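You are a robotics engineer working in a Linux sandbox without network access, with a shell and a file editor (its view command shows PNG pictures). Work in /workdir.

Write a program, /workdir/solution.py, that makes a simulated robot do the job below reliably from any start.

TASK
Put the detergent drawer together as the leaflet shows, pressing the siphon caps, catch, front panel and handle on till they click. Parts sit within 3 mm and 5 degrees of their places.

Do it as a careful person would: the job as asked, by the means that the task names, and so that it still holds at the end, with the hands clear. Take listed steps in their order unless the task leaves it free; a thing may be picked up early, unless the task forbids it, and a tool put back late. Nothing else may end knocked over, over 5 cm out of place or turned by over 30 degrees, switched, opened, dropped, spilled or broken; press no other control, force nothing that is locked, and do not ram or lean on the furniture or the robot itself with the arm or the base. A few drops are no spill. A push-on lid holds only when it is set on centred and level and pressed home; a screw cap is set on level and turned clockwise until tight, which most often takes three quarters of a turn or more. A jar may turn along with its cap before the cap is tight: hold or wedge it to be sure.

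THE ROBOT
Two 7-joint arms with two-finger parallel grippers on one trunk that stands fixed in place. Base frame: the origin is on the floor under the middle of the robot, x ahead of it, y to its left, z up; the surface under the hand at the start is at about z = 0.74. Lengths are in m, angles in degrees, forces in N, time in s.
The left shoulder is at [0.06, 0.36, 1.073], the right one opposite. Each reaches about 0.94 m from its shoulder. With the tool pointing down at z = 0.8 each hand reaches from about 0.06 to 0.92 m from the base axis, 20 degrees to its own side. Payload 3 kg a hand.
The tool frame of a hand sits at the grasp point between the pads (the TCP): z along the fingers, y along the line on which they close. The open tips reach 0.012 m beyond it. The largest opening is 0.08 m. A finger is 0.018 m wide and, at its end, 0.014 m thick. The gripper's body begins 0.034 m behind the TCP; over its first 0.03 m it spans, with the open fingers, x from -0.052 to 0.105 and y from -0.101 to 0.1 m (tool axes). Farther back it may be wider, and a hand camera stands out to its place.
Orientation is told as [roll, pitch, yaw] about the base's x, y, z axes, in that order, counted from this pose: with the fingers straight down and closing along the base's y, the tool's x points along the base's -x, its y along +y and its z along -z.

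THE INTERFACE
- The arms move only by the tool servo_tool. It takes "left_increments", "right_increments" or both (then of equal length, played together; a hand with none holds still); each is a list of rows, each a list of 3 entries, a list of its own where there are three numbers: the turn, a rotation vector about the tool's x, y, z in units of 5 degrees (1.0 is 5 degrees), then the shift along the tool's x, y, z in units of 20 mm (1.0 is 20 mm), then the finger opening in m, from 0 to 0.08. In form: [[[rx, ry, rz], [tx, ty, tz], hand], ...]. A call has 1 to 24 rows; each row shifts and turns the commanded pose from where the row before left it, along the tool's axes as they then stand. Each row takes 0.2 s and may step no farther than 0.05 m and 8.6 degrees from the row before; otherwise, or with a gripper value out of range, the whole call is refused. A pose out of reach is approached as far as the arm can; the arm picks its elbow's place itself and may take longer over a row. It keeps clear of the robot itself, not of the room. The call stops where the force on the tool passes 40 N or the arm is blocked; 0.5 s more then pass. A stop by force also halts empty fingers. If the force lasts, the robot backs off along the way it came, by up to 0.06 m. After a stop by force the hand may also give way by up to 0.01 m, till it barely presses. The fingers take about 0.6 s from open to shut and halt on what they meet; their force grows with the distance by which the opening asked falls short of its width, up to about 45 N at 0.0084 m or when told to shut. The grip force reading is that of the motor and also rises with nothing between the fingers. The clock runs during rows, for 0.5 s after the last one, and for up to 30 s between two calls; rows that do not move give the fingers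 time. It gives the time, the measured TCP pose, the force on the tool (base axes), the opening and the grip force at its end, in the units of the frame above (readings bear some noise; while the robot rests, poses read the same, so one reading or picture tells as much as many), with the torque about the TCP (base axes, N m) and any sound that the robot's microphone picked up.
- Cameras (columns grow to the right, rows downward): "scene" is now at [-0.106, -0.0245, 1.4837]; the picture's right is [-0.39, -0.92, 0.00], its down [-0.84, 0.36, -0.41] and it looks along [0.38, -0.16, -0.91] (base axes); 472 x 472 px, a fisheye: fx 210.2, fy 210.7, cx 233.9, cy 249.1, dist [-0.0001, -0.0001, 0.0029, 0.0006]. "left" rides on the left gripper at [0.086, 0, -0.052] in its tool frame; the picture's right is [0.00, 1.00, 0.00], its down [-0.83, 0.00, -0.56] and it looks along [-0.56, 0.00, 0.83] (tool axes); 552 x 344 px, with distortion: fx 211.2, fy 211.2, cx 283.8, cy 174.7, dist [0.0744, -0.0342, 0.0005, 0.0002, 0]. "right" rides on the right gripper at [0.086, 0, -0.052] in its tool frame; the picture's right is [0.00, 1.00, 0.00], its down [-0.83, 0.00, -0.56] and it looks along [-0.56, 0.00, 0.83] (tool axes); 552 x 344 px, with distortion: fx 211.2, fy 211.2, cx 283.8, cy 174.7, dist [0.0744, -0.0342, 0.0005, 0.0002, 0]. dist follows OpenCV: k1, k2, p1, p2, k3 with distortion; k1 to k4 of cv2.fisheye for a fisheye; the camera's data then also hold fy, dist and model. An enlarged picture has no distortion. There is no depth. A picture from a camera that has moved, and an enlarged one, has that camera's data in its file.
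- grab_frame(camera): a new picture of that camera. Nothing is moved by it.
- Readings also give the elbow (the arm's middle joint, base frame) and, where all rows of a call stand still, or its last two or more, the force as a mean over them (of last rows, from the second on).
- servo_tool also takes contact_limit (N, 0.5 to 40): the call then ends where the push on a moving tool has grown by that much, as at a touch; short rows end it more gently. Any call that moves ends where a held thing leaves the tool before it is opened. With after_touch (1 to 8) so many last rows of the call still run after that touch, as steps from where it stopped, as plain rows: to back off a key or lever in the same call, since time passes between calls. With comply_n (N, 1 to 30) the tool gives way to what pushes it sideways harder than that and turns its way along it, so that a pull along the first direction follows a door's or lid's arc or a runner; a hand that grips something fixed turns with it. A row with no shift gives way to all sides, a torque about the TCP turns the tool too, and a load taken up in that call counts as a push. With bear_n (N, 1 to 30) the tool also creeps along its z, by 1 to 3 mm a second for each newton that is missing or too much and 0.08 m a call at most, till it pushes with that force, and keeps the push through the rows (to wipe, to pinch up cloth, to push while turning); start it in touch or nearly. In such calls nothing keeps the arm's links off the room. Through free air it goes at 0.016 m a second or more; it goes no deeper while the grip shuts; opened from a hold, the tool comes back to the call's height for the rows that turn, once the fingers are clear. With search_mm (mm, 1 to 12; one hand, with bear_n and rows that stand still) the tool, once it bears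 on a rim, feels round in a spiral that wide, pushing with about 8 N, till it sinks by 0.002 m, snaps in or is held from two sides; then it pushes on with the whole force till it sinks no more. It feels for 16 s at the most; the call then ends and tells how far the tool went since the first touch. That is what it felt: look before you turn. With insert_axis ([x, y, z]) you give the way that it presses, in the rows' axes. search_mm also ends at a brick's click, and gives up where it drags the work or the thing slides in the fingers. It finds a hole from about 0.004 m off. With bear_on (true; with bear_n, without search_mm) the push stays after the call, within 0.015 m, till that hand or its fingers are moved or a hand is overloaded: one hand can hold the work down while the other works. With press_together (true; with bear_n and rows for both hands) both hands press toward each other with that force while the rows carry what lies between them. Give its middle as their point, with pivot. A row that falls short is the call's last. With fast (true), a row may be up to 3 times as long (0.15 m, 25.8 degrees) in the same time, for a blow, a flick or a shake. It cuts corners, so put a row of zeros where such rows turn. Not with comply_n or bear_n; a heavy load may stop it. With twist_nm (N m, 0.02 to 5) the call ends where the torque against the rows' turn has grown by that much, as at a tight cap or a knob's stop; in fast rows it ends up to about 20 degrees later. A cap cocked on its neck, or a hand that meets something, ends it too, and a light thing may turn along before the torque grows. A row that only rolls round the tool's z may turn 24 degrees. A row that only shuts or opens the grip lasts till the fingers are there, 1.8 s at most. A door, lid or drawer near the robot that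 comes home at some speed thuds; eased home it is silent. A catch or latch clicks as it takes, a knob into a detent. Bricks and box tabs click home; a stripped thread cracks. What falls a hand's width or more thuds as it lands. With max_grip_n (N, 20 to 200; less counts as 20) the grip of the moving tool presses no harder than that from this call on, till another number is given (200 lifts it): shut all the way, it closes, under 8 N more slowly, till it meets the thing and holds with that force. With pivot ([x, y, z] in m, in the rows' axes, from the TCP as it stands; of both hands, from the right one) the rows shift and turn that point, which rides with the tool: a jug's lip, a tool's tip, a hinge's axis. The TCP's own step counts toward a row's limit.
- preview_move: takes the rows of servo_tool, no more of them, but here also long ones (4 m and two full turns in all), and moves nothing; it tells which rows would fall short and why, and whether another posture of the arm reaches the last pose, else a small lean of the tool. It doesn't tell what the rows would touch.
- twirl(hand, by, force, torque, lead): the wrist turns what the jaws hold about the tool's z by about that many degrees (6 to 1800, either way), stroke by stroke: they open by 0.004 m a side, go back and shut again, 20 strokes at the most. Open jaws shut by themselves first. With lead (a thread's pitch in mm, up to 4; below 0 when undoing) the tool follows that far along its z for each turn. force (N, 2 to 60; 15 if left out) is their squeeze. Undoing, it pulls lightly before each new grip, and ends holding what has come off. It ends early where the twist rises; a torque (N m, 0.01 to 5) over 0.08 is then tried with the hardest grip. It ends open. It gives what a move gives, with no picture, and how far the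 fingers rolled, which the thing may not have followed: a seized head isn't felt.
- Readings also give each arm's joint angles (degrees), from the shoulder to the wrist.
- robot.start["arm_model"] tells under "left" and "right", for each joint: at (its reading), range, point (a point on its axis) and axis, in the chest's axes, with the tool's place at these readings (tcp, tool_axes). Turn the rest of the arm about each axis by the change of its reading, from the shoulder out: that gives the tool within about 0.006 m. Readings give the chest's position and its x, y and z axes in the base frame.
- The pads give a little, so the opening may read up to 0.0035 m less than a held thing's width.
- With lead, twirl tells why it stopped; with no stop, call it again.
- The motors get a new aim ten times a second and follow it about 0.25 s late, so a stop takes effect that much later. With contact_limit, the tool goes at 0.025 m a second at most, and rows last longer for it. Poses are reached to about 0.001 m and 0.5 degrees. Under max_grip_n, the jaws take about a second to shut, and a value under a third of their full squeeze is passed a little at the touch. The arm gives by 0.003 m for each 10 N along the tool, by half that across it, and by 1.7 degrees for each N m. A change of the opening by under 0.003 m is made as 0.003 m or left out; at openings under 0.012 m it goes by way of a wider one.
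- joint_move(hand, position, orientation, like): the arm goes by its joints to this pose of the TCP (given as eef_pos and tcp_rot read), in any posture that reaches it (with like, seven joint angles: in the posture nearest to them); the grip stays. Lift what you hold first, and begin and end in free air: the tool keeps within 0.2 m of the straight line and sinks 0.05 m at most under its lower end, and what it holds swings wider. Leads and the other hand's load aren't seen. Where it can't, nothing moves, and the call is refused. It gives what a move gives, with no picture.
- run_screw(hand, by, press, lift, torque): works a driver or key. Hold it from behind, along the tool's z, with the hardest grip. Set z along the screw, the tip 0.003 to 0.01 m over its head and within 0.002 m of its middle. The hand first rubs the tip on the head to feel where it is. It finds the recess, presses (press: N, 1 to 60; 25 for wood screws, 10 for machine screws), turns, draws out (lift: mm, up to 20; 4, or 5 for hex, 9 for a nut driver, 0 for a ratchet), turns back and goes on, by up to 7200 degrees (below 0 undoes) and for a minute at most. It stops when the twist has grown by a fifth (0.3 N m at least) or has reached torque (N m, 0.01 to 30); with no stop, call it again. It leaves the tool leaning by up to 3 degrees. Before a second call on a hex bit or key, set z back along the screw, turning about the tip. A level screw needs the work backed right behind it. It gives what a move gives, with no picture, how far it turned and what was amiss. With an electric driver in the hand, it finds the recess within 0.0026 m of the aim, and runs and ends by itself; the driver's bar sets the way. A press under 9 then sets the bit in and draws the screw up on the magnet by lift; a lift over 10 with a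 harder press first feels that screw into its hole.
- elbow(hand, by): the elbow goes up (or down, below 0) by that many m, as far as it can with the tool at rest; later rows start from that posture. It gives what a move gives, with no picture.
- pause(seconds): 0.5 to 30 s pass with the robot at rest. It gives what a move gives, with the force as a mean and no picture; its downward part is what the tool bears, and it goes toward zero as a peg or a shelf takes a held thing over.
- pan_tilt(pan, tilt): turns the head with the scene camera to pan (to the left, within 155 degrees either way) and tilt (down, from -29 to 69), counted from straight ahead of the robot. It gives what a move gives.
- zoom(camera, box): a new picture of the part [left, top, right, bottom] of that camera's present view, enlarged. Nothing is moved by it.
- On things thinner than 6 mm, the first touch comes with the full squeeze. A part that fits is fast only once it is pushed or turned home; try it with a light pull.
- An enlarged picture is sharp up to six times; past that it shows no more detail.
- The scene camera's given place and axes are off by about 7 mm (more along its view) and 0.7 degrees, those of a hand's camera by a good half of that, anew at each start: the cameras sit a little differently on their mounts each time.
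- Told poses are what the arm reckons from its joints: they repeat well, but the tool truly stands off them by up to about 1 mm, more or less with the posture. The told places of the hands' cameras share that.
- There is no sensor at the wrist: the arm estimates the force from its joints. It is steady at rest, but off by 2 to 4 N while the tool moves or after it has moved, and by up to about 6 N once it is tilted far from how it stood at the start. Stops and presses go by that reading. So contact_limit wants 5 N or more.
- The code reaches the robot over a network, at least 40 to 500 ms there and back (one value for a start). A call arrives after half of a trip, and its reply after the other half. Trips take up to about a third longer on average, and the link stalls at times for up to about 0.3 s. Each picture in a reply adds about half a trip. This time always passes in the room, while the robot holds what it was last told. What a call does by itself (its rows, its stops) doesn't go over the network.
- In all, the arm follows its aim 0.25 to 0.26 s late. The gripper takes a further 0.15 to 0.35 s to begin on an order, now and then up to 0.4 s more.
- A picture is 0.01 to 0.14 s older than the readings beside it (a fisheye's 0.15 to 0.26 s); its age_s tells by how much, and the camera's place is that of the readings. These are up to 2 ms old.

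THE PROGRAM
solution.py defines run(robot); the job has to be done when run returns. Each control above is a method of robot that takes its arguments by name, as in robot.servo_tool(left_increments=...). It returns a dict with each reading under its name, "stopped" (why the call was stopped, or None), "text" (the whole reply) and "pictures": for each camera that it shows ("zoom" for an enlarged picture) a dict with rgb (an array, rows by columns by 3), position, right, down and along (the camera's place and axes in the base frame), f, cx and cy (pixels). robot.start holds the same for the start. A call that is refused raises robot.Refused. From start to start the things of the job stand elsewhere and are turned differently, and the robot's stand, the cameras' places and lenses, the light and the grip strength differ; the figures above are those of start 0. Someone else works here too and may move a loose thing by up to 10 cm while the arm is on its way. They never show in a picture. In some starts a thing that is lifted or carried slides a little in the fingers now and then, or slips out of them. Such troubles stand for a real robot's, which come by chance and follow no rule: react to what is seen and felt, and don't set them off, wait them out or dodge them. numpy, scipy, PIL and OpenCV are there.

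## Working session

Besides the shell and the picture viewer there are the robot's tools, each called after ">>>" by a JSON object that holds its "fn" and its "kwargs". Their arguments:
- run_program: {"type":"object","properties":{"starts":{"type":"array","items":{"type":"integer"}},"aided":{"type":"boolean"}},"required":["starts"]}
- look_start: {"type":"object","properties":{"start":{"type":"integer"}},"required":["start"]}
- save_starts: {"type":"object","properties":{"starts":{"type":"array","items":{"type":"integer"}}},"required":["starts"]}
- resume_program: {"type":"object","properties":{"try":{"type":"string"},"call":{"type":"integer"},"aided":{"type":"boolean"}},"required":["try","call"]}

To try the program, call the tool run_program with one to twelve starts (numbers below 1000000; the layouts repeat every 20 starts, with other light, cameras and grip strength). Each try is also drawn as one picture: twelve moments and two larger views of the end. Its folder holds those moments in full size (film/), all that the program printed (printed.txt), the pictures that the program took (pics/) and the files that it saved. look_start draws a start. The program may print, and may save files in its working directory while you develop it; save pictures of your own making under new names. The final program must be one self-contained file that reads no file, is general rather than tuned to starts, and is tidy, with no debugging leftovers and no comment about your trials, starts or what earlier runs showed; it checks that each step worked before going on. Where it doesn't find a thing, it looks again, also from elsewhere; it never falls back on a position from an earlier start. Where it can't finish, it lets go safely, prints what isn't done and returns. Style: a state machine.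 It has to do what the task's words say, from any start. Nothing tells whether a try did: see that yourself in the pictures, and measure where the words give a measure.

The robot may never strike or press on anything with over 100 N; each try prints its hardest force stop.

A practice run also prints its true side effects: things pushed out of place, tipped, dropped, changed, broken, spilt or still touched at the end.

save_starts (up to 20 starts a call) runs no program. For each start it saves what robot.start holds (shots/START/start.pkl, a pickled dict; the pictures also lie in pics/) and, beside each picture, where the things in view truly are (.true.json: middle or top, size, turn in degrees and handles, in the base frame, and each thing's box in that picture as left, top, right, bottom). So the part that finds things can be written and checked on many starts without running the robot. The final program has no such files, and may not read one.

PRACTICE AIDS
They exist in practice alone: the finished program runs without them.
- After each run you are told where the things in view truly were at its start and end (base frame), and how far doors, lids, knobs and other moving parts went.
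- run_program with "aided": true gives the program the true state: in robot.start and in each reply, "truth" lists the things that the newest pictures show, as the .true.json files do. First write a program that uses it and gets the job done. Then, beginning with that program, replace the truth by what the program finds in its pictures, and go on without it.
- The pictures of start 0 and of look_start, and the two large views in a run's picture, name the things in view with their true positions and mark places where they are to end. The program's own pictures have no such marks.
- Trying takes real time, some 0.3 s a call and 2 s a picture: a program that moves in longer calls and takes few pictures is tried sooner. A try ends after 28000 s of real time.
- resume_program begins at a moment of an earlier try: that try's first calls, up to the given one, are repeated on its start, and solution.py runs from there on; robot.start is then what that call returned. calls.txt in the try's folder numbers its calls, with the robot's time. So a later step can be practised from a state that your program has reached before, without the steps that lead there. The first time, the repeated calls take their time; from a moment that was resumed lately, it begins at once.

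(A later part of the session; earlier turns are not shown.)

```bash
cd /workdir && sed -n 250,290p src/60_planner.py; cat src/20_parts.py | sed -n 60,129p; cat dev/log.py; cat dev/inject.py dev/insert_only.py
```

```text
        for arm in self.rig.arms:
            awkward = sum(((a.distance_to(spots) - 0.56) / 0.14) ** 2 for a in (arm, finisher)) - 20 * np.minimum(spare, 0.08)
            awkward += 1.5 * (np.linalg.norm(spots - body.centre(), axis=1) + np.linalg.norm(spots - seat, axis=1))
            tries = [(cost + awkward[i], pick, resting(shape, held, *spots[i, :2], yaw), resting(shape, attitude, *spots[i, :2], yaw))
                     for cost, pick, held, attitude in self.landings(step.kind, [p for p in picks if p.arm is arm], attitudes)
                     for i in np.argsort(awkward)[:30:3] for yaw in range(0, 360, 30)]
            if tries:
                strain = strains(arm, [goal @ pick.hold for _, pick, goal, _ in tries])
                options += [replace(pick, cost=cost + s, goal=goal, rest=rest)
                            for (cost, pick, goal, rest), s in zip(tries, strain) if s < 2.5]
        offered = []
        for move in sorted(options, key=lambda move: move.cost):
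            fresh = all(np.dot(gap(move.rest, rest), (1 / 0.08, 1 / 70)) > 1 for rest in offered)
            if fresh and has_room(move.goal @ move.hold, move.opening, others):
                offered.append(move.rest)
                yield move

    def meeting(self, pick, take):
        """The body's pose in the air at which both arms hold it with the least strain, and that strain."""
        mine, theirs = pick.hold[:3, 2], take.hold[:3, 2]
        frame, leftward, up = shift(*(pick.hold + take.hold)[:3, 3] / 2), unit(theirs - mine) * pick.arm.side, -unit(mine + theirs)
        frame[:3, :3] = np.c_[np.cross(leftward, up), leftward, up]
        poses = np.array([shift(x, 0, TABLE + 0.24) @ turn("z", yaw) @ turn("y", roll) @ turn("x", tip) @ inv(frame) for x, yaw, roll, tip
                          in itertools.product((0.5, 0.58, 0.66), (0, -25, 25), (0, -15, -30, 15), (0, -12, 12))])
        strain = strains(pick.arm, poses @ pick.hold) + strains(take.arm, poses @ take.hold)
        strain += strains(take.arm, poses @ take.hold @ shift(z=-2 * HOVER))
        return poses[strain.argmin()], strain.min()

    def hand_overs(self, kind, picks, plain):
        """Ways to go on from these picks and hold the part out to the other hand, the best first."""
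        takes = [(pads @ shift(z=-PAD), width, (lean_of(pads) / 18) ** 2 + (number > 0))
                 for pads, width, number in pad_poses(kind, 1 if plain else None) if is_plain(pads) or (not plain and pads[2, 2] < -0.6)]
        pairs = [(pick.cost + cost + 6 * along ** 2, pick, hold, width) for pick in picks[:120] for hold, width, cost in takes
                 if -0.75 < (along := pick.hold[:3, 2] @ hold[:3, 2]) < 0.6]
        for cost, pick, hold, width in sorted(pairs, key=lambda pair: pair[0])[:20000]:
            giver, opening = [hand_body(pick.hold, pick.opening)], min(OPEN, width + EASY.slack)
            stages = (hand_body(hold, opening), hand_body(hold @ shift(z=-HOVER), OPEN))
            if all(clearance(hand, giver, 0.014) > 0.012 for hand in stages) and clearance(stages[0], [Body(kind.shape, np.eye(4))]) > 2 * MM:
                take = Move(self.rig.other(pick.arm), pick.body, hold, np.eye(4), width, opening, cost)
                goal, strain = self.meeting(pick, take)
                yield replace(pick, goal=goal, rest=goal, then=take) if strain < self.limits.strain else None
    pieces = [box((-46, 46), (12, 14.5), (0, 28)), box((-46, 46), (1.5, 4), (0, 28)), box((-39, 39), (4, 12), (5, 28))]
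    pieces += [box((-33, 33), (-14.5, -10.5), (18, 26))] + both(box((37, 41), (-6.5, 1.5), (18, 26)), "x")
    for bend in ([(33, -14.5), (36, -13.9), (38.7, -12.2), (35.8, -9.3), (33, -10.5)],
                 [(38.7, -12.2), (40.4, -9.5), (41, -6.5), (37, -6.5), (35.8, -9.3)]):
        pieces += both(prism(bend, "z", (18, 26)), "x")
    return Shape(pieces, WHITE)


def catch_shape():
    leg = prism([(3.6, 0), (8, 0), (8, 17), (2, 17), (2, 3.5)], "x", (-14, 14))
    ridge = prism([(-4, 27), (4, 27), (0, 31)], "x", (-8, 8))
    return Shape(both(leg, "y") + [box((-14, 14), (-8, 8), (17, 27)), ridge], TEAL, 1.2)


def holder_shape():
    jaws = []
    for x, y, half, inner, high in ((-58, -55, 24, 2, 24), (57.5, -55, 23, 2, 24), (0, 0, 75, 2, 24), (0, 55, 83, 4, 34)):
        for a, b in itertools.product((-1, 1), repeat=2):
            jaws.append(box((x + a * half - 6, x + a * half + 6), (y + b * inner, y + b * (inner + 5)), (10, high)))
    return Shape([box((-115, 115), (-80, 80), (0, 10))], WOOD, 4.0, unsure=jaws)


SHAPES = {
    "shell": shell_shape(),
    "holder": holder_shape(),
    "leaflet": Shape([prism([(0, 0), (130, 265), (193, 0)], "y", (-210, 210))], WHITE, 8.0),
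    "long divider": Shape(plate_pieces(106.5, 21) + slot_ribs("y", (-6.5, 6.5), 0, 44), WHITE, 3.0),
    "short divider": Shape(plate_pieces(31, 17), WHITE),
    "flap": Shape(plate_pieces(43, 21.5), BLUE),
    "cap": Shape([round_piece([(8, 0), (8, 29)], sides=28), round_piece([(10.5, 29), (10.5, 33)], sides=28)], BLUE, 1.5),
    "insert": insert_shape(),
    "catch": catch_shape(),
    "panel": panel_shape(),
    "handle": handle_shape(),
}


class Body:
    """A shape at a pose. It may ride on a carrier (a body or an arm), whose moves it then follows."""

    def __init__(self, shape, local, carrier=None):
        self.shape, self.local, self.carrier = shape, local, carrier

    @property
    def pose(self):
        return self.local if self.carrier is None else self.carrier.pose @ self.local

    @pose.setter
    def pose(self, pose):
        self.local = pose if self.carrier is None else inv(self.carrier.pose) @ pose

    def ride(self, carrier):
        pose, self.carrier = self.pose, carrier
        self.pose = pose

    def centre(self):
        return apply(self.pose, self.shape.middle)

    def corners(self):
        return apply(self.pose, self.shape.corners)

    def blocks(self, points, eye, margin=0.0):
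        back = inv(self.pose)
        return self.shape.blocks(apply(back, points), apply(back, eye), margin)

    def hides(self, points, eye, margin=-0.15 * MM):
        return self.blocks(points, eye, margin) > 0

    def distance(self, points):
        return self.shape.distance(apply(inv(self.pose), points))


# ======== practice logging (not part of the final program)
import pickle, time, traceback, sys
np.set_printoptions(precision=2, suppress=True, linewidth=200)
_LOG = open('log.txt', 'w'); _N = [0]; _J = [None]; _C = [0]
def log(*a): print(*a, file=_LOG, flush=True)
def show(T): return '[%.1f %.1f %.1f | %.1f %.1f %.1f]' % (*(T[:3, 3] * 1000), *Rotation.from_matrix(T[:3, :3]).as_euler('xyz', degrees=True))
def _snapshot(job):
    w = job.world
    def car(b): return None if b.carrier is None else 'shell' if b.carrier is w.shell else 'holder' if b.carrier is w.holder else b.carrier.name
    m = job.move; steps = w.__dict__.setdefault('fixed', list(w.steps))
    return dict(shell=w.shell.pose, holder=w.holder.pose, leaflet=[b.pose for b in w.leaflet], parts=[s.part and (car(s.part), s.part.local, s.part.pose) for s in steps],
                done=[s.done for s in steps], askew=[s.askew for s in steps], places=[[b.centre() for b in s.places] for s in steps], clutter=w.table and [(c.shape.pieces[0], c.pose) for c in w.table.clutter], lens=[(a.lens.error, a.lens.cast) for a in job.rig.arms], call=_C[0], clicks=job.rig.clicks - job.clicks,
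                arms=[(a.aim, a.opening, a.pose, a.width) for a in job.rig.arms], jams=job.jams,
                move=m and (m.arm.name, next((i for i, s in enumerate(steps) if s.part is m.body), -1), m.hold, m.width, m.goal, m.rest, m.ease, m.early, m.opening, m.then and (m.then.hold, m.then.width, m.then.opening, m.then.goal, m.then.rest, m.then.early)))
_look = Arm.look
def look(self, points=None):
    v = _look(self, points); _N[0] += 1; v.n = _N[0]
    pic = dict(rgb=cv2.imencode('.png', v.rgb)[1], position=v.told[:3, 3], right=v.told[:3, 0], down=v.told[:3, 1], along=v.told[:3, 2], f=v.f, cx=v.middle[0], cy=v.middle[1], dist=v.bend)
    pickle.dump(dict(hand=self.name, pic=pic, before=_snapshot(_J[0]), truth=self.rig.readings.get('truth'), state=_S[0]), open('v%03d.pkl' % v.n, 'wb'))
    return v
Arm.look = look
_call = Rig.call
def call(self, control, **k):
    r = _call(self, control, **k); _C[0] += 1
    if control in ('servo_tool', 'joint_move', 'elbow'):
        h = k.get('hand') or ('left' if 'left_increments' in k else 'right'); a = self.arms[h == 'right']
        heard = [l for l in r['text'].split('\n') if l.startswith('heard')]
        opts = {x: y for x, y in k.items() if 'increments' not in x and control == 'servo_tool'}
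        if r['stopped'] or heard or opts or control == 'joint_move':
            log('    c%d' % _C[0], h[0], control[:5], opts, 'z%.1f' % ((a.pose[2, 3] - TABLE) * 1e3), 'F', np.array(r[h + '_contact_force']), 'w%.1f' % (a.width * 1e3), re.sub(r'\(.*?\)|the force on the tool changed by as much as was asked|; the commanded pose now lies.*?got', '', r['stopped'] or '')[:170], *heard)
    return r
Rig.call = call
_play = Arm.play
def play(self, poses, **k):
    r = _play(self, poses, **k)
    if r == 'fell short': log('    FELL SHORT', self.name, show(poses[-1]), show(self.pose), self.joints)
    elif len(poses) > 6 and not k:
        d = np.abs(self.solve(self.aim)[0][0] - self.joints).max()
        if d > 35: log('    posture off', self.name, round(d), self.joints)
    return r
Arm.play = play
_home = Arm.home_in
def home_in(self, goal):
    c = _C[0]; r = _home(self, goal)
    if _S[0] == 'insert' or _C[0] - c > 2: log('    home', _C[0] - c, show(inv(goal) @ self.pose))
    return r
Arm.home_in = home_in
_fit = fit
def fit(body, views, doubt, others=(), tries=60):
    p = body.pose; s = _fit(body, views, doubt, others, tries)
    if _S[0] not in ('survey', 'search') and tries > 10:
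        name = [k for k, x in SHAPES.items() if x is body.shape][0]
        log('    fit', name, [v.n for v in views], '%.2f' % s, show(inv(p) @ body.pose))
    return s
_S = ['']; _W = [0]
_grip = Arm.grip
def grip(self, opening):
    _grip(self, opening)
    if opening == 0: _W[0] = self.width; log('    shut w%.1f' % (self.width * 1e3))
Arm.grip = grip
def _wrap(name):
    f = getattr(Job, name)
    def g(self):
        _S[0] = name; t = time.process_time()
        log('%s %s c%d t%.0f v%d' % (name.upper(), self.step and self.step.name, _C[0], self.rig.readings['t'], _N[0]))
        r = f(self); m = self.move
        if name == 'plan' and m and r in (self.approach, self.drag): log('    move', m.arm.name, self.moved and self.moved.name, 'seat' if m.goal is None else show(m.goal), 'pick', show(m.tool()), 'w%.0f cost %.1f early %.0f' % (m.width * 1e3, m.cost, m.early * 1e3))
        if name == 'plan' and r == self.approach and m.then: log('    then', show(m.goal @ m.hold), show(m.goal @ m.then.hold), 'take', show(m.then.hold), 'give', show(m.hold), 'early %.0f' % (m.then.early * 1e3))
        if name == 'plan' and r == self.survey: log('    ! no plan')
        if name == 'align' and m.arm.load: log('    in hand', show(m.body.local @ m.hold), 'shell', show(self.world.shell.pose))
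        if name in ('insert', 'press') and m.arm.load: log('    part at', show(inv(self.world.shell.pose @ m.rest) @ m.body.pose))
        if name == 'survey': log('    lens', [np.r_[a.lens.error[:3] * 1e3, np.degrees(a.lens.error[3:6])] for a in self.rig.arms], 'shell', show(self.world.shell.pose), [s.part and (s.part.centre()[:2] * 1e3).round().astype(int).tolist() for s in self.world.steps if s.kind.stand is None])
        if time.process_time() - t > 6: log('    cpu %.0f' % (time.process_time() - t))
        if name == 'survey' and self.world.table: pickle.dump(self.world.table.to_edge, open('table.pkl', 'wb'))
        if name == 'grasp' and r == self.plan: log('    ! missed w%.1f' % (_W[0] * 1e3))
        pickle.dump(dict(_snapshot(self), next=r and r.__name__), open('s%03d_%s.pkl' % (_C[0], name), 'wb'))
        return r
    g.__name__ = name
    setattr(Job, name, g)
for _n in STATES if 'STATES' in globals() else 'survey search put_down plan approach grasp slide drag lift carry hand_over set_down align insert press let_go push check dropped finish give_up'.split(): _wrap(_n)
_find = World.find
def find(self, step, views, place):
    r = _find(self, step, views, place); rig = _J[0].rig
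    want = dict(cap='siphon', flap='flap', insert='insert', catch='catch', panel='panel', handle='handle').get(step.name, step.name)
    ts = [t for t in rig.readings.get('truth') or [] if want in t['name']]
    log('    find', step.name, [v.n for v in views], (place * 1e3).round(), r and (show(step.part.pose), (step.part.centre() * 1e3).round(), 'tilt %.0f' % np.degrees(np.arccos(step.part.pose[2, 2]))), 'truth', [(t['centre'], t['yaw'], t['tilt']) for t in ts])
    log('    !', 'not found' if not r else ('in shell' if step.part.carrier else 'askew') if step.askew else 'at seat' if step.part.carrier else 'level')
    return r
World.find = find
_settle = World.settle
def settle(self, views, lenses=()):
    r = _settle(self, views, lenses); log('    settle', np.array(r), 'wobble', np.array([np.linalg.norm(v.wobble[:3]) * 1e3 for v in views])); return r
World.settle = settle
def run(robot):
    job = _J[0] = Job(robot); t0 = time.time()
    try: job.run(job.survey)
    except Exception: log(traceback.format_exc()); print(traceback.format_exc()[-600:])
    log('END t%.0f calls %d views %d cpu %.0f real %.0f' % (job.rig.readings['t'], _C[0], _N[0], time.process_time(), time.time() - t0))


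# ======== practice only: opens the fingers on the way, to practise finding a fallen part
import os
_RNG = np.random.default_rng(int(re.search(r'start(\d+)', os.getcwd())[1])); _ASKED = set(); _OPEN_FROM = [None]; _CHANCE = 0.45
_play2, _call2 = Arm.play, Rig.call
def call(self, control, **k):
    if _OPEN_FROM[0] and control == 'servo_tool':
        first, width = _OPEN_FROM[0]; _OPEN_FROM[0] = None
        for row in (k.get('left_increments') or k['right_increments'])[first:]: row[2] = width
    return _call2(self, control, **k)
Rig.call = call
def play(self, poses, **k):
    step = self.load and _J[0].moved
    if step and _S[0] == 'carry' and len(poses) > 7 and step not in _ASKED:
        _ASKED.add(step)
        if _RNG.random() < _CHANCE:
            cut = int(_RNG.integers(3, len(poses))); first = max(cut - 5, 0)
            if first: _play2(self, poses[:first])
            load, self.load = self.load, None
            _OPEN_FROM[0] = (cut - first - 2, min(0.08, self.width + 0.008))
            _play2(self, poses[first:cut]); self.grip(0); self.load = load
            log('    ! let fall %d/%d' % (cut, len(poses)))
            raise Slipped
    return _play2(self, poses, **k)
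Arm.play = play
_give_up = Job.give_up
def give_up(self):
    _give_up(self)
    if self.step and self.calibrated:
        self.step.places = []; self.step.done = True
        return self.plan
Job.give_up = give_up


# ======== practice only: the insert and the handle only, dropped often
_START = int(re.search(r'start(\d+)', os.getcwd())[1])
_CHANCE = 0.0 if _START % 20 == 17 else 1.0
if _START in (197, 217): del KINDS['insert'].grips[4], KINDS['insert'].grips[2]
_plan3 = Job.plan
def plan(self):
    while self.step and self.step.name != 'insert': self.step.done = True
    return _plan3(self)
Job.plan = plan
MOST_SURVEYS = 3
_again = Job.lift
def lift(self):
    if self.visits[self.dropped, self.step] < 3 and self.move.goal is None: _ASKED.clear()
    return _again(self)
lift.__name__ = 'lift'
Job.lift = lift
```

```bash
cd /workdir && cat src/40_arms.py; python3 dev/summ.py 034 | cut -c1-1500
```

```text
# ---------------------------------------------------------------- the arms

DOWN = turn("y", 180)
CAMERA_IN_TOOL = np.array([0.086, 0.0, -0.052])
OPEN, SHUT = 0.08, 0.8 * MM
PAD, TIP = 3.5 * MM, 12.3 * MM      # how far the pads' middle and the fingertips lie beyond the TCP
HAND_BALLS = np.array([(0, 0, -210, 75), (0, 0, -130, 60), (0, 60, -70, 55), (0, -60, -70, 55),
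                       (90, 0, -65, 40), (0, 0, 0, 60)]) * MM


def tool_pose(position, yaw, pitch=0.0):
    return shift(*position) @ turn("z", yaw) @ DOWN @ turn("y", pitch)


@functools.cache
def hand_shape(opening_mm, whole):
    """The fingers in the tool frame; with the gripper, camera and wrist if the whole hand is wanted."""
    g = opening_mm / 2
    tip = box((-9.5, 9.5), (g, g + 14), (-5, 12.3))
    shank = prism([(g + 6, -5), (g + 14, -5), (g + 25, -23), (g + 25, -34), (g + 10, -34), (g + 10, -20)], "x", (-10.5, 10.5))
    palm = prism(mirrored([(20, -34), (32, -70), (32, -105)]), "y", (-103, 103))
    camera = prism([(76, -60), (94, -46), (114, -72), (96, -87)], "y", (-21, 21))
    bracket = prism([(88, -66), (88, -80), (30, -102), (30, -86)], "y", (-10, 10))
    plug = box((-53, -28), (-22, 22), (-88, -41))
    wrist = round_piece([(48, -105), (48, -260)], sides=8)
    return Shape(both(tip, "y") + both(shank, "y") + [palm, camera, bracket, plug, wrist] * whole, step=8.0)


def hand_body(pose, opening, whole=True):
    return Body(hand_shape(round(opening / MM), whole), pose)


def clearance(body, others, limit=0.03):
    """About how far the body stays from the others, told up to the limit."""
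    least, centre = limit, body.centre()
    for other in others:
        if np.linalg.norm(other.centre() - centre) - other.shape.radius - body.shape.radius < least:
            for a, b in ((body.shape, other.shape), (other.shape, body.shape)):
                relative = inv(other.pose) @ body.pose if a is body.shape else inv(body.pose) @ other.pose
                points = apply(relative, a.outline)
                points = points[((points > b.low - least) & (points < b.high + least)).all(1)]
                if len(points):
                    least = min(least, b.distance(points).min())
            if least < 0:
                break
    return least


class Slipped(Exception):
    """A hand has lost what it held."""


class Arm:
    """One arm: its readings, its kinematics and its basic moves."""

    def __init__(self, rig, name):
        self.rig, self.name, self.lens = rig, name, Lens()
        self.side = 1 if name == "left" else -1
        model, chest = rig.readings["arm_model"][name], np.array(rig.readings["chest position"])
        self.axes, self.joint_points = unit(np.array(model["axis"])), np.array(model["point"]) + chest
        self.rest, self.limits = np.radians(model["at"]), np.array(model["range"])
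        self.rest_tool = shift(*(model["tcp"] + chest))
        self.rest_tool[:3, :3] = np.array(model["tool_axes"]).T
        self.shoulder = self.joint_points[0]
        self.parking = tool_pose((0.42, 0.5 * self.side, 1.05), 0)
        self.read()
        self.aim, self.opening, self.load, self.sight = self.pose, OPEN, None, None

    def read(self):
        def reading(what):
            return np.array(self.rig.readings[f"{self.name}_{what}"], float)
        self.pose = shift(*reading("eef_pos"))
        self.pose[:3, :3] = Rotation.from_euler("xyz", reading("tcp_rot"), degrees=True).as_matrix() @ DOWN[:3, :3]
        self.width, self.joints = float(reading("grip_width")), reading("joint angles")

    def hand(self, whole=True):
        return hand_body(self.pose, self.width, whole)

    def bearing(self, point):
        return np.degrees(np.arctan2(point[..., 1] - self.shoulder[1], point[..., 0] - self.shoulder[0]))

    def distance_to(self, point):
        return np.linalg.norm((np.asarray(point) - self.shoulder)[..., :2], axis=-1)

    def lean_and_yaw(self, poses):
        """Splits orientations into a lean (rotation vector) and a yaw counted the way the wrist can turn."""
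        along = poses[..., :3, 2]
        axis = np.stack([along[..., 1], -along[..., 0], 0 * along[..., 0]], -1)
        lean = unit(axis) * np.arccos(np.clip(-along[..., 2:], -1, 1))
        ahead = Rotation.from_rotvec(-lean).apply(-poses[..., :3, 0])
        lowest = self.bearing(poses[..., :3, 3]) - 45 * self.side - 180
        return lean, (np.degrees(np.arctan2(ahead[..., 1], ahead[..., 0])) - lowest) % 360 + lowest

    def _chain(self, joints):
        rotation, position = np.tile(np.eye(3), (len(joints), 1, 1)), np.zeros((len(joints), 3))
        axes, points = [], []
        for axis, point, angle in zip(self.axes, self.joint_points, (joints - self.rest).T):
            axes.append(rotation @ axis)
            points.append(rotation @ point + position)
            cross = np.cross(np.eye(3), axis)
            angle = angle[:, None, None]
            rotation = rotation @ (np.eye(3) + np.sin(angle) * cross + (1 - np.cos(angle)) * (cross @ cross))
            position = points[-1] - rotation @ point
        tip = rotation @ self.rest_tool[:3, 3] + position
        return tip, rotation @ self.rest_tool[:3, :3], np.stack(axes, 1), np.stack(points, 1)

    def solve(self, poses):
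        """Joint angles with the elbow up for each pose, and a strain that grows toward the arm's limits."""
        poses = np.asarray(poses).reshape(-1, 4, 4)
        bearing = self.bearing(poses[:, :3, 3])
        joints = np.tile([0.0, 15, 0, 120, 0, 45, 0], (len(poses), 1))
        joints[:, 0], joints[:, 6] = -self.side * bearing, self.side * (self.lean_and_yaw(poses)[1] - bearing)
        joints, ease = np.radians(joints), np.array([1, 1, 0.1, 1, 1, 1, 1])
        low, high = np.radians(np.maximum(self.limits[:, 0], [-180, -180, -180, 30, -180, -180, -360])), np.radians(self.limits[:, 1])
        for _ in range(22):
            tip, rotation, axes, points = self._chain(joints)
            miss = np.c_[poses[:, :3, 3] - tip, 0.1 * np.cross(rotation, poses[:, :3, :3], axis=1).sum(2)]
            slope = np.concatenate([np.cross(axes, tip[:, None] - points), 0.2 * axes], 2) * ease[:, None]
            square = slope.transpose(0, 2, 1) @ slope + 2e-4 * np.eye(6)
            step = (slope @ np.linalg.solve(square, miss[..., None]))[..., 0] * ease
            joints = np.clip(joints + step / np.maximum(1, np.abs(step).max(1, keepdims=True) / 0.4), low, high)
        joints = np.degrees(joints)
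        easy = np.array([[-120, 120], [-35, 75], [-90, 90], [58, 148], [-85, 85], [18, 150], [-185, 95]])
        beyond = np.maximum(np.maximum(easy[:, 0] - joints, joints - easy[:, 1]), 0)
        cramped = np.maximum(np.array([0.32, TABLE + 0.2]) - points[:, 5, ::2], 0)
        strain = ((beyond / 12) ** 2).sum(1) + ((cramped / (0.05, 0.02)) ** 2).sum(1)
        return joints, np.where(np.linalg.norm(miss, axis=1) < 1.5 * MM, strain, np.inf)

    def balls(self, joints):
        """Centres and radii of balls that enclose the forearm, the hand and its load at these joint angles."""
        tip, rotation, _, points = self._chain(np.radians(np.atleast_2d(joints)))
        forearm = np.stack([points[:, 3] * (1 - s) + points[:, 5] * s for s in (0, 0.33, 0.66, 1)], 1)
        hand = HAND_BALLS
        if self.load:
            shape = self.load.shape
            hand = np.vstack([hand, np.c_[apply(self.load.local, box(*zip(shape.low, shape.high))), np.full(8, 0.015)]])
        centres = np.concatenate([forearm, tip[:, None] + hand[:, :3] @ rotation.transpose(0, 2, 1)], 1)
        return centres, np.r_[np.full(4, 0.075), hand[:, 3]]

    def apart(self, joints):
        """How far this arm stays from the other one at each of these postures."""
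        other = self.rig.other(self)
        (mine, radii), (theirs, other_radii) = self.balls(joints), other.balls(other.joints)
        return (np.linalg.norm(mine[:, :, None] - theirs[0], axis=-1) - radii[:, None] - other_radii).min((1, 2))

    def between(self, start, goal, step=0.045, angle=8.0):
        """Poses from start to goal along a straight line, the goal included."""
        (lean_a, yaw_a), (lean_b, yaw_b) = self.lean_and_yaw(start), self.lean_and_yaw(goal)
        distance, direct = gap(start, goal)
        if direct < 10:
            yaw_b = yaw_a + (yaw_b - yaw_a + 180) % 360 - 180
        swing = np.hypot(yaw_b - yaw_a, np.degrees(np.linalg.norm(lean_b - lean_a))) * 1.05
        count = max(1, int(np.ceil(max(distance / step, swing / angle))))
        return [twist(np.r_[start[:3, 3] + (goal - start)[:3, 3] * s, lean_a + (lean_b - lean_a) * s])
                @ turn("z", yaw_a + (yaw_b - yaw_a) * s) @ DOWN for s in np.arange(1, count + 1) / count]

    def play(self, poses, **options):
        """Sends the poses as rows. Returns why they were stopped, or None."""
        for first in range(0, len(poses), 24):
            path = [self.aim] + poses[first:first + 24]
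            steps = [untwist(inv(a) @ b) for a, b in itertools.pairwise(path)]
            rows = [[(np.degrees(s[3:]) / 5).tolist(), (s[:3] / 0.02).tolist(), self.opening] for s in steps]
            stopped = self.rig.call("servo_tool", **{f"{self.name}_increments": rows}, **options)["stopped"]
            self.aim = path[-1]
            if stopped:
                passed = [a @ twist(step * s) for a, step in zip(path, steps) for s in np.linspace(0, 1, 12)]
                self.aim = min(passed, key=lambda pose: np.dot(gap(pose, self.pose), (1, MM)))
            distance, angle = gap(self.aim, self.pose)
            strayed = (distance > 0.012 or angle > 5) and (stopped or not options)
            if strayed or "now the measured one" in (stopped or ""):
                self.aim, stopped = self.pose, stopped or "fell short"
            if "left the tool" in (stopped or ""):
                self.rig.call("pause", seconds=1.0)
            self.rig.check_loads()
            if stopped:
                return stopped
        return None

    def glide(self, goal, step=0.045, **options):
        return self.play(self.between(self.aim, goal, step), **options)

    def home_in(self, goal):
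        """A short move through free air that also makes up for a drift between the aim and the tool."""
        for _ in range(3):
            if stopped := self.glide(goal, 0.02):
                return stopped
            distance, angle = gap(goal, self.pose)
            near = distance < 0.9 * MM and angle < 0.45
            self.aim = self.aim @ twist(untwist(inv(self.aim) @ self.pose) * (0.25 if near else 0.8))
            if near:
                break
        return None

    def lower(self, goal, limit, step=2.5 * MM):
        """A slow move that ends at a touch. Returns how far above the goal the tool then stands."""
        self.glide(goal, step, contact_limit=limit)
        if gap(self.aim, self.pose)[0] > 5 * MM:
            self.glide(self.pose)
        return self.pose[2, 3] - goal[2, 3]

    def grip(self, opening):
        self.opening = float(np.clip(opening, 0, OPEN))
        self.play([self.aim] * 2)

    def drift(self):
        """How far the joints are from the easy posture for the present pose."""
        return np.abs(self.solve(self.aim)[0][0] - self.joints).max()

    def unfold(self, goal):
        """Goes by the joints to the easy posture at a pose high above the table."""
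        angles = Rotation.from_matrix(goal[:3, :3] @ DOWN[:3, :3]).as_euler("xyz", degrees=True)
        with contextlib.suppress(self.rig.robot.Refused):
            self.rig.call("joint_move", hand=self.name, position=goal[:3, 3].tolist(),
                          orientation=angles.tolist(), like=self.solve(goal)[0][0].tolist())
            self.aim = self.pose

    def look(self, points=None):
        """A new view: the whole picture, or enlarged so that it just holds the points."""
        self.rig.check_loads()
        hands = [arm.hand(whole=arm is not self) for arm in self.rig.arms]
        if points is not None and self.sight:
            whole, pose = self.sight
            pixels = np.clip(whole.project(apply(pose @ inv(self.pose), points))[0], 0, whole.size)
            size = whole.size * np.clip(((np.ptp(pixels, axis=0) + 6) / whole.size).max(), 1 / 6, 1)
            corner = np.clip((pixels.min(0) + pixels.max(0) - size) / 2, 0, whole.size - size)
            if size[0] < 0.92 * whole.size[0]:
                frame = np.round(np.r_[corner, corner + size]).astype(int).tolist()
                return View(self.rig.call("zoom", camera=self.name, box=frame)["pictures"]["zoom"], self.lens, hands)
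        view = View(self.rig.call("grab_frame", camera=self.name)["pictures"][self.name], self.lens, hands)
        self.sight = view, self.pose
        return view


class Rig:
    """The robot: its latest readings, its two arms and the clicks that it has heard."""

    def __init__(self, robot):
        self.robot, self.readings, self.clicks = robot, dict(robot.start), 0
        self.arms = [Arm(self, name) for name in HANDS]

    def call(self, control, **arguments):
        reply = getattr(self.robot, control)(**arguments)
        self.readings.update(reply)
        for arm in self.arms:
            arm.read()
        self.clicks += bool(re.search(r"heard:.*(snap|click)", reply["text"]))
        return reply

    def check_loads(self):
        if any(arm.load and arm.width < SHUT for arm in self.arms):
            raise Slipped

    def other(self, arm):
        return self.arms[1 - self.arms.index(arm)]
034_start160 END t408 calls 170 views 39 cpu 72 real 391 
    | long c0: SURVEY(c0)  | insert c22:p<R>aglc[let fall 5/10] DROPPED(c31)  SEARCH(c32) [level]p<R>Dp<R>D PUTDOWN(c68)  SEARCH(c72) [level]p<R>D DROPPED(c96)  SEARCH(c97) [askew]p<R>Dp<R>aglc[let fall 9/14] DROPPED(c132)  SEARCH(c133) [level]Rok | None c167:p FIN(c167) 
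034_start161 END t1135 calls 457 views 97 cpu 169 real 1017 
    | long c0: SURVEY(c0)  | insert c19:p<R>ap<R>aglc[let fall 18/28] DROPPED(c35)  SEARCH(c36) [level]p<R>Dp<R>D PUTDOWN(c69)  SEARCH(c73) [level]p<R>Dp<R>D PUTDOWN(c108)  SEARCH(c112) [level]p<R>Dp<R>D PUTDOWN(c147)  SEARCH(c151) [level]p<R>Dp<R>D PUTDOWN(c187)  SEARCH(c191) [level]p<R>Dp<R>D PUTDOWN(c227)  SEARCH(c231) [level]p<R>Dp<R>D PUTDOWN(c266)  SEARCH(c270) [level]p<R>Dp<R>D PUTDOWN(c308)  SEARCH(c312) [level]p<R>Dp<R>D PUTDOWN(c349)  SEARCH(c353) [level]p<R>Dp<R>Dp<R>aglc[thud][let fall 19/26] DROPPED(c402)  SEARCH(c403) [level]p<R>aglc[let fall 4/11] DROPPED(c424)  SEARCH(c425) [level]Rok | None c455:p FIN(c455) 
034_start163 END t688 calls 279 views 66 cpu 116 real 632 
    | long c0: SURVEY(c0)  | insert c21:p<R>aglc[thud][let fall 3/18] DROPPED(c29)  SEARCH(c30) [level]p<R>aglc[thud][let fall 3/16] DROPPED(c50)  SEARCH(c51) [not found] SURVEY(c64) p<R>ag[missed w0.0]p<R>ag[missed w0.0]p<R>Dp<R>Dp<R>aglc[let fall 8/16] DROPPED(c123)  SEARCH(c124) [level]p<R>aglc[thud] DROPPED(c147)  SEARCH(c148) [level]p<R>Dp<R>D PUTDOWN(c179)  SEARCH(c183) [level]p<R>aglc[thud] DROPPED(c202)  SEARCH(c203) [askew]p<R>Dp<R>aglc DROPPED(c238)  SEARCH(c239) [level]p<R>aglcAIcAIPok | None c277:p FIN(c277) 
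034_start164 END t258 calls 106 views 28 cpu 54 real 251 
    | long c0: SURVEY(c0)  | insert c22:p<R>aglc[thud][let fall 4/14] DROPPED(c30)  SEARCH(c31) [level]p<R>aglc[thud][let fall 7/15] DROPPED(c51)  SEARCH(c52) [askew]p<R>aglc DROPPED(c72)  SEARCH(c73) [level]Rok | None c103:p FIN(c103) 
034_start165 END t708 calls 280 views 64 cpu 115 real 658 
    | long c0: SURVEY(c0)  | insert c33:p<R>aglc[let fall 21/24] DROPPED(c43)  SEARCH(c44) [in shell]p<R>Dp<R>aglc DROPPED(c81)  SEARCH(c83) [level]p<R>Dp<R>Dp<R>ap<R>aglc[let fall 9/14] DROPPED(c130)  SEARCH(c131) [in shell]p<R>Dp<R>Dp<R>a SEARCH(c170) [level]p<R>Dp<R>Dp<R>a SEARCH(c211) [level]p<R>aglc[thud] DROPPED(c233)  SEARCH(c234) [askew]p<R>DRok | None c277:p FIN(c277) 
034_start177 END t154 calls 72 views 20 cpu 24 real 152 
    | long c0: SURVEY(c0)  | insert c18:p<R>a SURVEY(c22) p<L>DRok | None c67:p FIN(c67) [J]
034_start197 END t154 calls 59 views 17 cpu 33 real 154 
    | long c0: SURVEY(c0)  | insert c18:p<L> DRAG(c18)  SEARCH(c26) [level]Lok | None c56:p FIN(c56) 
034_start217 END t151 calls 61 views 17 cpu 32 real 160 
    | long c0: SURVEY(c0)  | insert c18:p<L> DRAG(c18)  SEARCH(c26) [level]Lok | None c57:p FIN(c57) 
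```

```bash
cd /workdir && grep -n -v "^    c[0-9]* . servo {}" runs/034_start161/log.txt | sed -n 18,95p | cut -c1-260; sed -n 1,58p src/20_parts.py
```

```text
18:    fit insert [10] 0.60 [-0.7 5.7 0.3 | 0.0 -0.0 1.8]
19:    fit insert [10] 0.25 [-0.1 2.2 -1.5 | -1.6 -0.0 0.0]
20:    fit insert [10] 0.26 [-0.1 2.9 -5.7 | 13.0 0.0 -0.3]
21:    fit insert [10] 0.06 [0.0 1.7 1.2 | 12.6 0.0 -0.3]
22:    fit insert [10] 0.62 [-0.1 -0.4 0.3 | 0.0 -0.0 0.1]
23:GRASP insert c26 t64 v10
24:    home 3 [0.4 0.4 0.7 | -0.1 0.3 0.2]
25:    c30 r servo {'contact_limit': 8} z57.8 F [ 0.7  1.3 -1.4] w16.1 
26:    shut w3.4
27:LIFT insert c31 t72 v10
28:CARRY insert c32 t74 v10
29:    shut w0.0
30:    ! let fall 18/28
31:DROPPED insert c35 t81 v10
32:SEARCH insert c36 t82 v10
33:    find insert [11, 12, 13, 14] [ 548. -136.  760.] ('[543.2 -275.0 792.2 | 180.0 31.8 -142.1]', array([ 556., -265.,  767.]), 'tilt 148') truth [([0.555, -0.267, 0.767], -142.0, 149)]
34:    ! level
35:    cpu 13
36:PLAN insert c47 t107 v14
37:    move right insert [524.0 -585.0 770.0 | -0.0 88.5 30.0] pick [571.9 -252.6 793.3 | 180.0 -28.2 -142.1] w64 cost 3.8 early 0
38:APPROACH insert c47 t107 v14
39:    fit insert [15] 0.24 [-0.1 1.5 -4.6 | 1.9 -0.0 -0.0]
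40:    fit insert [15] 0.18 [2.5 1.6 0.0 | -0.0 -0.0 2.5]
41:    fit insert [15] 0.11 [-0.1 3.4 -4.1 | -2.9 -0.0 0.1]
42:    fit insert [15] 0.09 [0.0 -3.7 1.4 | 7.5 0.0 -0.2]
43:    fit insert [15] 0.68 [0.1 -0.4 0.0 | 0.0 -0.0 0.1]
44:GRASP insert c49 t125 v15
45:    c51 r servo {'contact_limit': 8} z53.1 F [ 0.1  0.6 -0.8] w75.4 
46:    shut w63.2
47:LIFT insert c52 t131 v15
48:CARRY insert c53 t133 v15
49:SET_DOWN insert c54 t137 v15
50:    fit insert [16] 0.54 [-0.9 1.2 0.2 | -0.2 1.1 0.5]
51:    fit insert [16] 0.54 [-1.0 1.2 0.3 | -0.2 1.1 0.5]
52:    fit insert [16] 0.54 [-1.0 1.2 0.3 | -0.2 1.1 0.5]
53:    fit insert [16] 0.54 [-1.2 -3.6 0.3 | 7.8 2.4 -13.0]
54:    fit insert [16] 0.40 [-1.3 7.0 0.4 | -7.6 2.0 13.7]
55:    c58 r servo {'contact_limit': 6} z63.7 F [ 0.5  1.  -0.6] w63.2 stopped in row 11 : 
56:PLAN insert c60 t145 v16
57:    move right insert [548.7 -572.3 742.6 | 0.0 5.0 60.0] pick [542.8 -574.2 801.4 | -180.0 -43.5 -150.0] w64 cost 7.1 early 0
58:APPROACH insert c60 t145 v16
59:    posture off right 41 [ 22.9  40.2 -41.2 107.9  -6.3  71.3 -44.5]
60:    fit insert [17] 0.45 [-0.0 -1.4 0.4 | 0.2 -0.0 0.0]
61:    fit insert [17] 0.10 [0.0 -1.3 1.3 | -1.3 0.0 0.0]
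62:    fit insert [17] 0.10 [0.1 -4.4 2.9 | 5.2 0.0 -0.1]
63:    fit insert [17] 0.04 [-0.0 -6.4 -0.6 | -10.8 0.0 0.3]
64:    fit insert [17] 0.45 [-0.0 -1.1 -0.2 | 0.1 0.0 0.0]
65:GRASP insert c63 t150 v17
66:    c65 r servo {'contact_limit': 8} z61.7 F [ 1.5  1.4 -1.1] w75.9 
67:    shut w64.0
68:LIFT insert c66 t157 v17
69:CARRY insert c67 t159 v17
70:SET_DOWN insert c68 t163 v17
71:    fit insert [18] 0.52 [-2.4 0.2 0.1 | -0.1 1.5 0.1]
72:    fit insert [18] 0.52 [-2.5 0.1 0.1 | -0.1 1.5 0.2]
73:    fit insert [18] 0.53 [-2.5 0.1 0.1 | -0.1 1.5 0.2]
74:    fit insert [18] 0.36 [-1.9 -9.8 2.4 | -11.4 -2.1 -10.8]
75:    fit insert [18] 0.36 [-2.2 10.4 2.3 | 11.1 -1.8 10.9]
76:PUT_DOWN insert c69 t163 v18
77:    c71 r servo {'contact_limit': 6} z58.6 F [1.2 0.4 0.2] w64.0 stopped in row 22 : 
78:SEARCH insert c73 t175 v18
79:    find insert [19, 20, 21, 22] [ 550. -570.  760.] ('[631.6 -487.1 792.4 | -180.0 31.7 45.1]', array([ 620., -498.,  767.]), 'tilt 148') truth [([0.621, -0.499, 0.767], -135.0, 149)]
80:    ! level
81:    cpu 12
82:PLAN insert c86 t199 v22
83:    move right insert [584.0 -585.0 770.0 | -0.0 88.5 30.0] pick [605.9 -512.8 793.4 | 180.0 28.3 -135.0] w64 cost 3.4 early 0
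84:APPROACH insert c86 t199 v22
85:    fit insert [23] 0.17 [0.3 -20.3 5.5 | -34.5 0.3 0.8]
86:    fit insert [23] 0.17 [0.3 20.5 7.6 | 34.6 0.3 -0.8]
87:    fit insert [23] 0.06 [0.2 -4.5 8.0 | -12.3 0.0 0.3]
88:    fit insert [23] 0.06 [0.1 -0.8 6.5 | 5.2 0.0 -0.1]
89:    fit insert [23] 0.52 [-0.1 0.7 -0.1 | -0.1 0.0 -0.1]
90:GRASP insert c88 t215 v23
91:    c90 r servo {'contact_limit': 8} z53.2 F [-0.6  0.6  0.8] w75.9 
92:    shut w63.2
93:LIFT insert c91 t222 v23
94:CARRY insert c92 t224 v23
95:SET_DOWN insert c94 t232 v23


# ---------------------------------------------------------------- the parts

# Colours as (log red/green, log blue/green), counted from white.
WHITE, MAT, WOOD = (0.0, 0.0), (-0.23, -0.15), (0.22, -0.32)
BLUE, TEAL, PURPLE = (-0.6, 0.38), (-0.8, 0.0), (0.22, 0.47)
COLOURS = (WHITE, MAT, WOOD, BLUE, TEAL, PURPLE)


def slot_ribs(depth_axis, depth, low, high, at=0.0):
    """Two upright ribs with a flared 4 mm slot between them."""
    half = [(2, low), (5, low), (5, high), (4, high), (2, high - 5)]
    return [prism([(at + side * a, z) for a, z in half], depth_axis, depth) for side in (-1, 1)]


def grip_tab(base, low, high):
    return mirrored([(base, low), (base - 2.3, high - 4), (base - 3.7, high - 1.2), (base - 6.8, high)])


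def shell_shape():
    pieces = [box((-77, 77), (-107, 107), (0, 4))]
    pieces += both(box((77, 80), (-105, 105), (0, 50)), "x") + both(box((-75, 75), (107, 110), (0, 50)), "y")
    corner = prism([(75, 107), (77, 105), (80, 105), (79.5, 107.3), (77.3, 109.5), (75, 110)], "z", (0, 50))
    pieces += [p for c in both(corner, "x") for p in both(c, "y")]
    pieces += both(box((80, 83.4), (-90, 107), (30, 34)), "x")
    for side in (-1, 1):
        pieces += slot_ribs("y", (side * 101, side * 107), 4, 48, at=12)
        pieces += slot_ribs("x", (side * 71, side * 77), 4, 48)
        pieces.append(box((side * 50 - 2, side * 50 + 2), (-114, -110), (4, 42)))
        head = mirrored([(7, 4), (7, 38), (4, 44)])
        pieces.append(prism([(side * 50 + a, z) for a, z in head], "y", (-116.6, -113.8)))
        pieces.append(box((side * 16.2 - 36.1, side * 16.2 - 33.9), (103, 107), (20, 48)))
    for y in (70, -55):
        pieces += [round_piece([(8.5, 4), (8.5, 6)], 45, y, 12), round_piece([(5, 6), (5, 27), (3.5, 31)], 45, y, 12)]
    return Shape(pieces, WHITE, 3.0)


def plate_pieces(half, tab):
    body = mirrored([(half - 3, 0), (half, 4), (half, 43.5), (half - 1.5, 45)])
    return [prism(body, "y", (-1.5, 1.5)), prism(grip_tab(tab, 45, 62), "y", (-1.5, 1.5))]


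def panel_shape():
    pieces = [prism(mirrored([(91, 0), (93.8, 1.2), (95, 4), (95, 53)]), "y", (-3.5, 3.5))]
    pieces += both(prism([(39.5, 53), (95, 53), (95, 72), (93.8, 74.8), (91, 76), (39.5, 76)], "y", (-3.5, 3.5)), "x")
    for channel in ((39.3, 47.4), (52.6, 60.7)):
        pieces += both(box(channel, (3.5, 10.6), (0, 42)), "x")
    pieces += both(box((39.3, 60.7), (3.5, 10.6), (42, 45.5)), "x")
    return Shape(pieces, WHITE, 3.0)


def insert_shape():
    top = mirrored([(19, -52), (31, -40), (31, 40), (19, 52)])
    pieces = [prism(top, "z", (39, 42)), prism(grip_tab(19.5, 42, 60), "x", (-2, 2))]
    return Shape(pieces + both(box((26.8, 30), (-32, 32), (0, 39)), "x"), PURPLE)
```

```bash
cd /workdir && grep -v "^    fit" runs/034_start165/log.txt | sed -n 55,140p | cut -c1-240
```

```text
CARRY insert c100 t261 v25
SET_DOWN insert c101 t266 v25
    c104 r servo {'contact_limit': 6} z63.3 F [ 1.  -0.7  0.3] w63.4 stopped in row 11 : 
PLAN insert c106 t274 v26
    move right insert [671.3 -362.3 742.6 | 0.0 5.0 120.0] pick [665.8 -367.2 801.4 | -180.0 -43.5 -120.0] w64 cost 7.3 early 0
APPROACH insert c106 t274 v26
GRASP insert c108 t278 v27
    c110 r servo {'contact_limit': 8} z61.7 F [-4.6 -1.   0.4] w76.1 
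    shut w64.1
LIFT insert c111 t284 v27
CARRY insert c112 t286 v27
SET_DOWN insert c113 t292 v27
    c116 r servo {'contact_limit': 6} z29.3 F [0.9 1.2 3.6] w63.8 
PLAN insert c118 t300 v28
    move right insert seat pick [670.0 -360.0 798.0 | -180.0 0.0 -150.0] w4 cost 0.1 early 0
APPROACH insert c118 t300 v28
PLAN insert c120 t304 v29
    move right insert seat pick [686.2 -374.4 798.3 | -180.0 0.0 -158.1] w4 cost 0.1 early 0
APPROACH insert c120 t304 v29
GRASP insert c122 t307 v30
    c125 r servo {'contact_limit': 8} z58.7 F [-0.5 -1.1  0.4] w15.8 
    shut w3.4
LIFT insert c126 t315 v30
CARRY insert c127 t317 v30
    shut w0.0
    ! let fall 9/14
DROPPED insert c130 t323 v30
SEARCH insert c131 t324 v30
    find insert [31, 32, 33, 34] [ 517. -212.  760.] ('[506.9 -174.9 796.6 | -179.9 30.9 -148.0]', array([ 520., -167.,  771.]), 'tilt 149') truth [([0.52, -0.167, 0.771], 32.0, 149)]
    ! in shell
    cpu 13
PLAN insert c141 t345 v34
    move right insert [655.0 -386.0 770.0 | -0.0 88.5 60.0] pick [537.8 -155.6 797.1 | -179.9 -29.1 -148.1] w64 cost 3.9 early 0
APPROACH insert c141 t345 v34
GRASP insert c143 t365 v35
    c146 r servo {'contact_limit': 8} z56.9 F [-3.  -0.8  2.4] w75.6 
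    shut w63.4
LIFT insert c147 t372 v35
CARRY insert c148 t374 v35
SET_DOWN insert c149 t378 v35
    c152 r servo {'contact_limit': 6} z62.9 F [ 1.9  0.6 -0.1] w63.4 stopped in row 11 : 
PLAN insert c154 t386 v36
    move right insert [671.3 -362.3 742.6 | 0.0 5.0 120.0] pick [665.8 -367.2 801.4 | -180.0 -43.5 -120.0] w64 cost 7.2 early 0
APPROACH insert c154 t386 v36
GRASP insert c157 t392 v37
    c159 r servo {'contact_limit': 8} z61.8 F [-4.7 -1.   0.2] w76.1 
    shut w63.8
LIFT insert c160 t399 v37
CARRY insert c161 t401 v37
SET_DOWN insert c162 t406 v37
    c166 r servo {'contact_limit': 6} z28.4 F [0.8 1.2 1.6] w63.8 stopped in row 11 : 
PLAN insert c168 t416 v38
    move right insert seat pick [670.0 -360.0 798.0 | -180.0 0.0 -150.0] w4 cost 0.1 early 0
APPROACH insert c168 t416 v38
SEARCH insert c170 t420 v39
    find insert [40, 41, 42, 43] [ 670. -360.  760.] ('[679.6 -254.2 792.4 | 180.0 31.7 93.0]', array([ 680., -270.,  767.]), 'tilt 148') truth [([0.681, -0.27, 0.767], 93.0, 149)]
    ! level
    cpu 13
PLAN insert c182 t449 v43
    move right insert [655.0 -386.0 770.0 | -0.0 88.5 60.0] pick [681.5 -290.5 793.4 | -180.0 28.3 -87.0] w64 cost 3.6 early 0
APPROACH insert c182 t449 v43
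GRASP insert c184 t467 v44
    c186 r servo {'contact_limit': 8} z53.4 F [1.4 0.6 0.6] w75.8 
    shut w63.4
LIFT insert c187 t474 v44
CARRY insert c188 t476 v44
SET_DOWN insert c190 t485 v44
    c193 r servo {'contact_limit': 6} z65.8 F [ 1.6  1.5 -0.3] w63.4 stopped in row 11 : 
PLAN insert c195 t493 v45
    move right insert [671.3 -362.3 742.6 | 0.0 5.0 120.0] pick [665.8 -367.2 801.4 | -180.0 -43.5 -120.0] w64 cost 7.2 early 0
APPROACH insert c195 t493 v45
GRASP insert c198 t501 v46
    c200 r servo {'contact_limit': 8} z61.7 F [-3.9 -1.3  0.2] w76.1 
    shut w63.8
LIFT insert c201 t508 v46
CARRY insert c202 t510 v46
SET_DOWN insert c203 t515 v46
    c207 r servo {'contact_limit': 6} z29.1 F [-0.9  0.1  0.1] w63.8 stopped in row 11 : 
PLAN insert c209 t525 v47
    move right insert seat pick [670.0 -360.0 798.0 | -180.0 0.0 -150.0] w4 cost 0.1 early 0
APPROACH insert c209 t525 v47
SEARCH insert c211 t529 v48
    find insert [49, 50, 51, 52] [ 670. -360.  760.] ('[668.9 -259.1 792.5 | 179.9 31.7 98.8]', array([ 671., -275.,  767.]), 'tilt 148') truth [([0.672, -0.274, 0.767], -81.0, 149)]
    ! level
    cpu 13
PLAN insert c222 t557 v52
```

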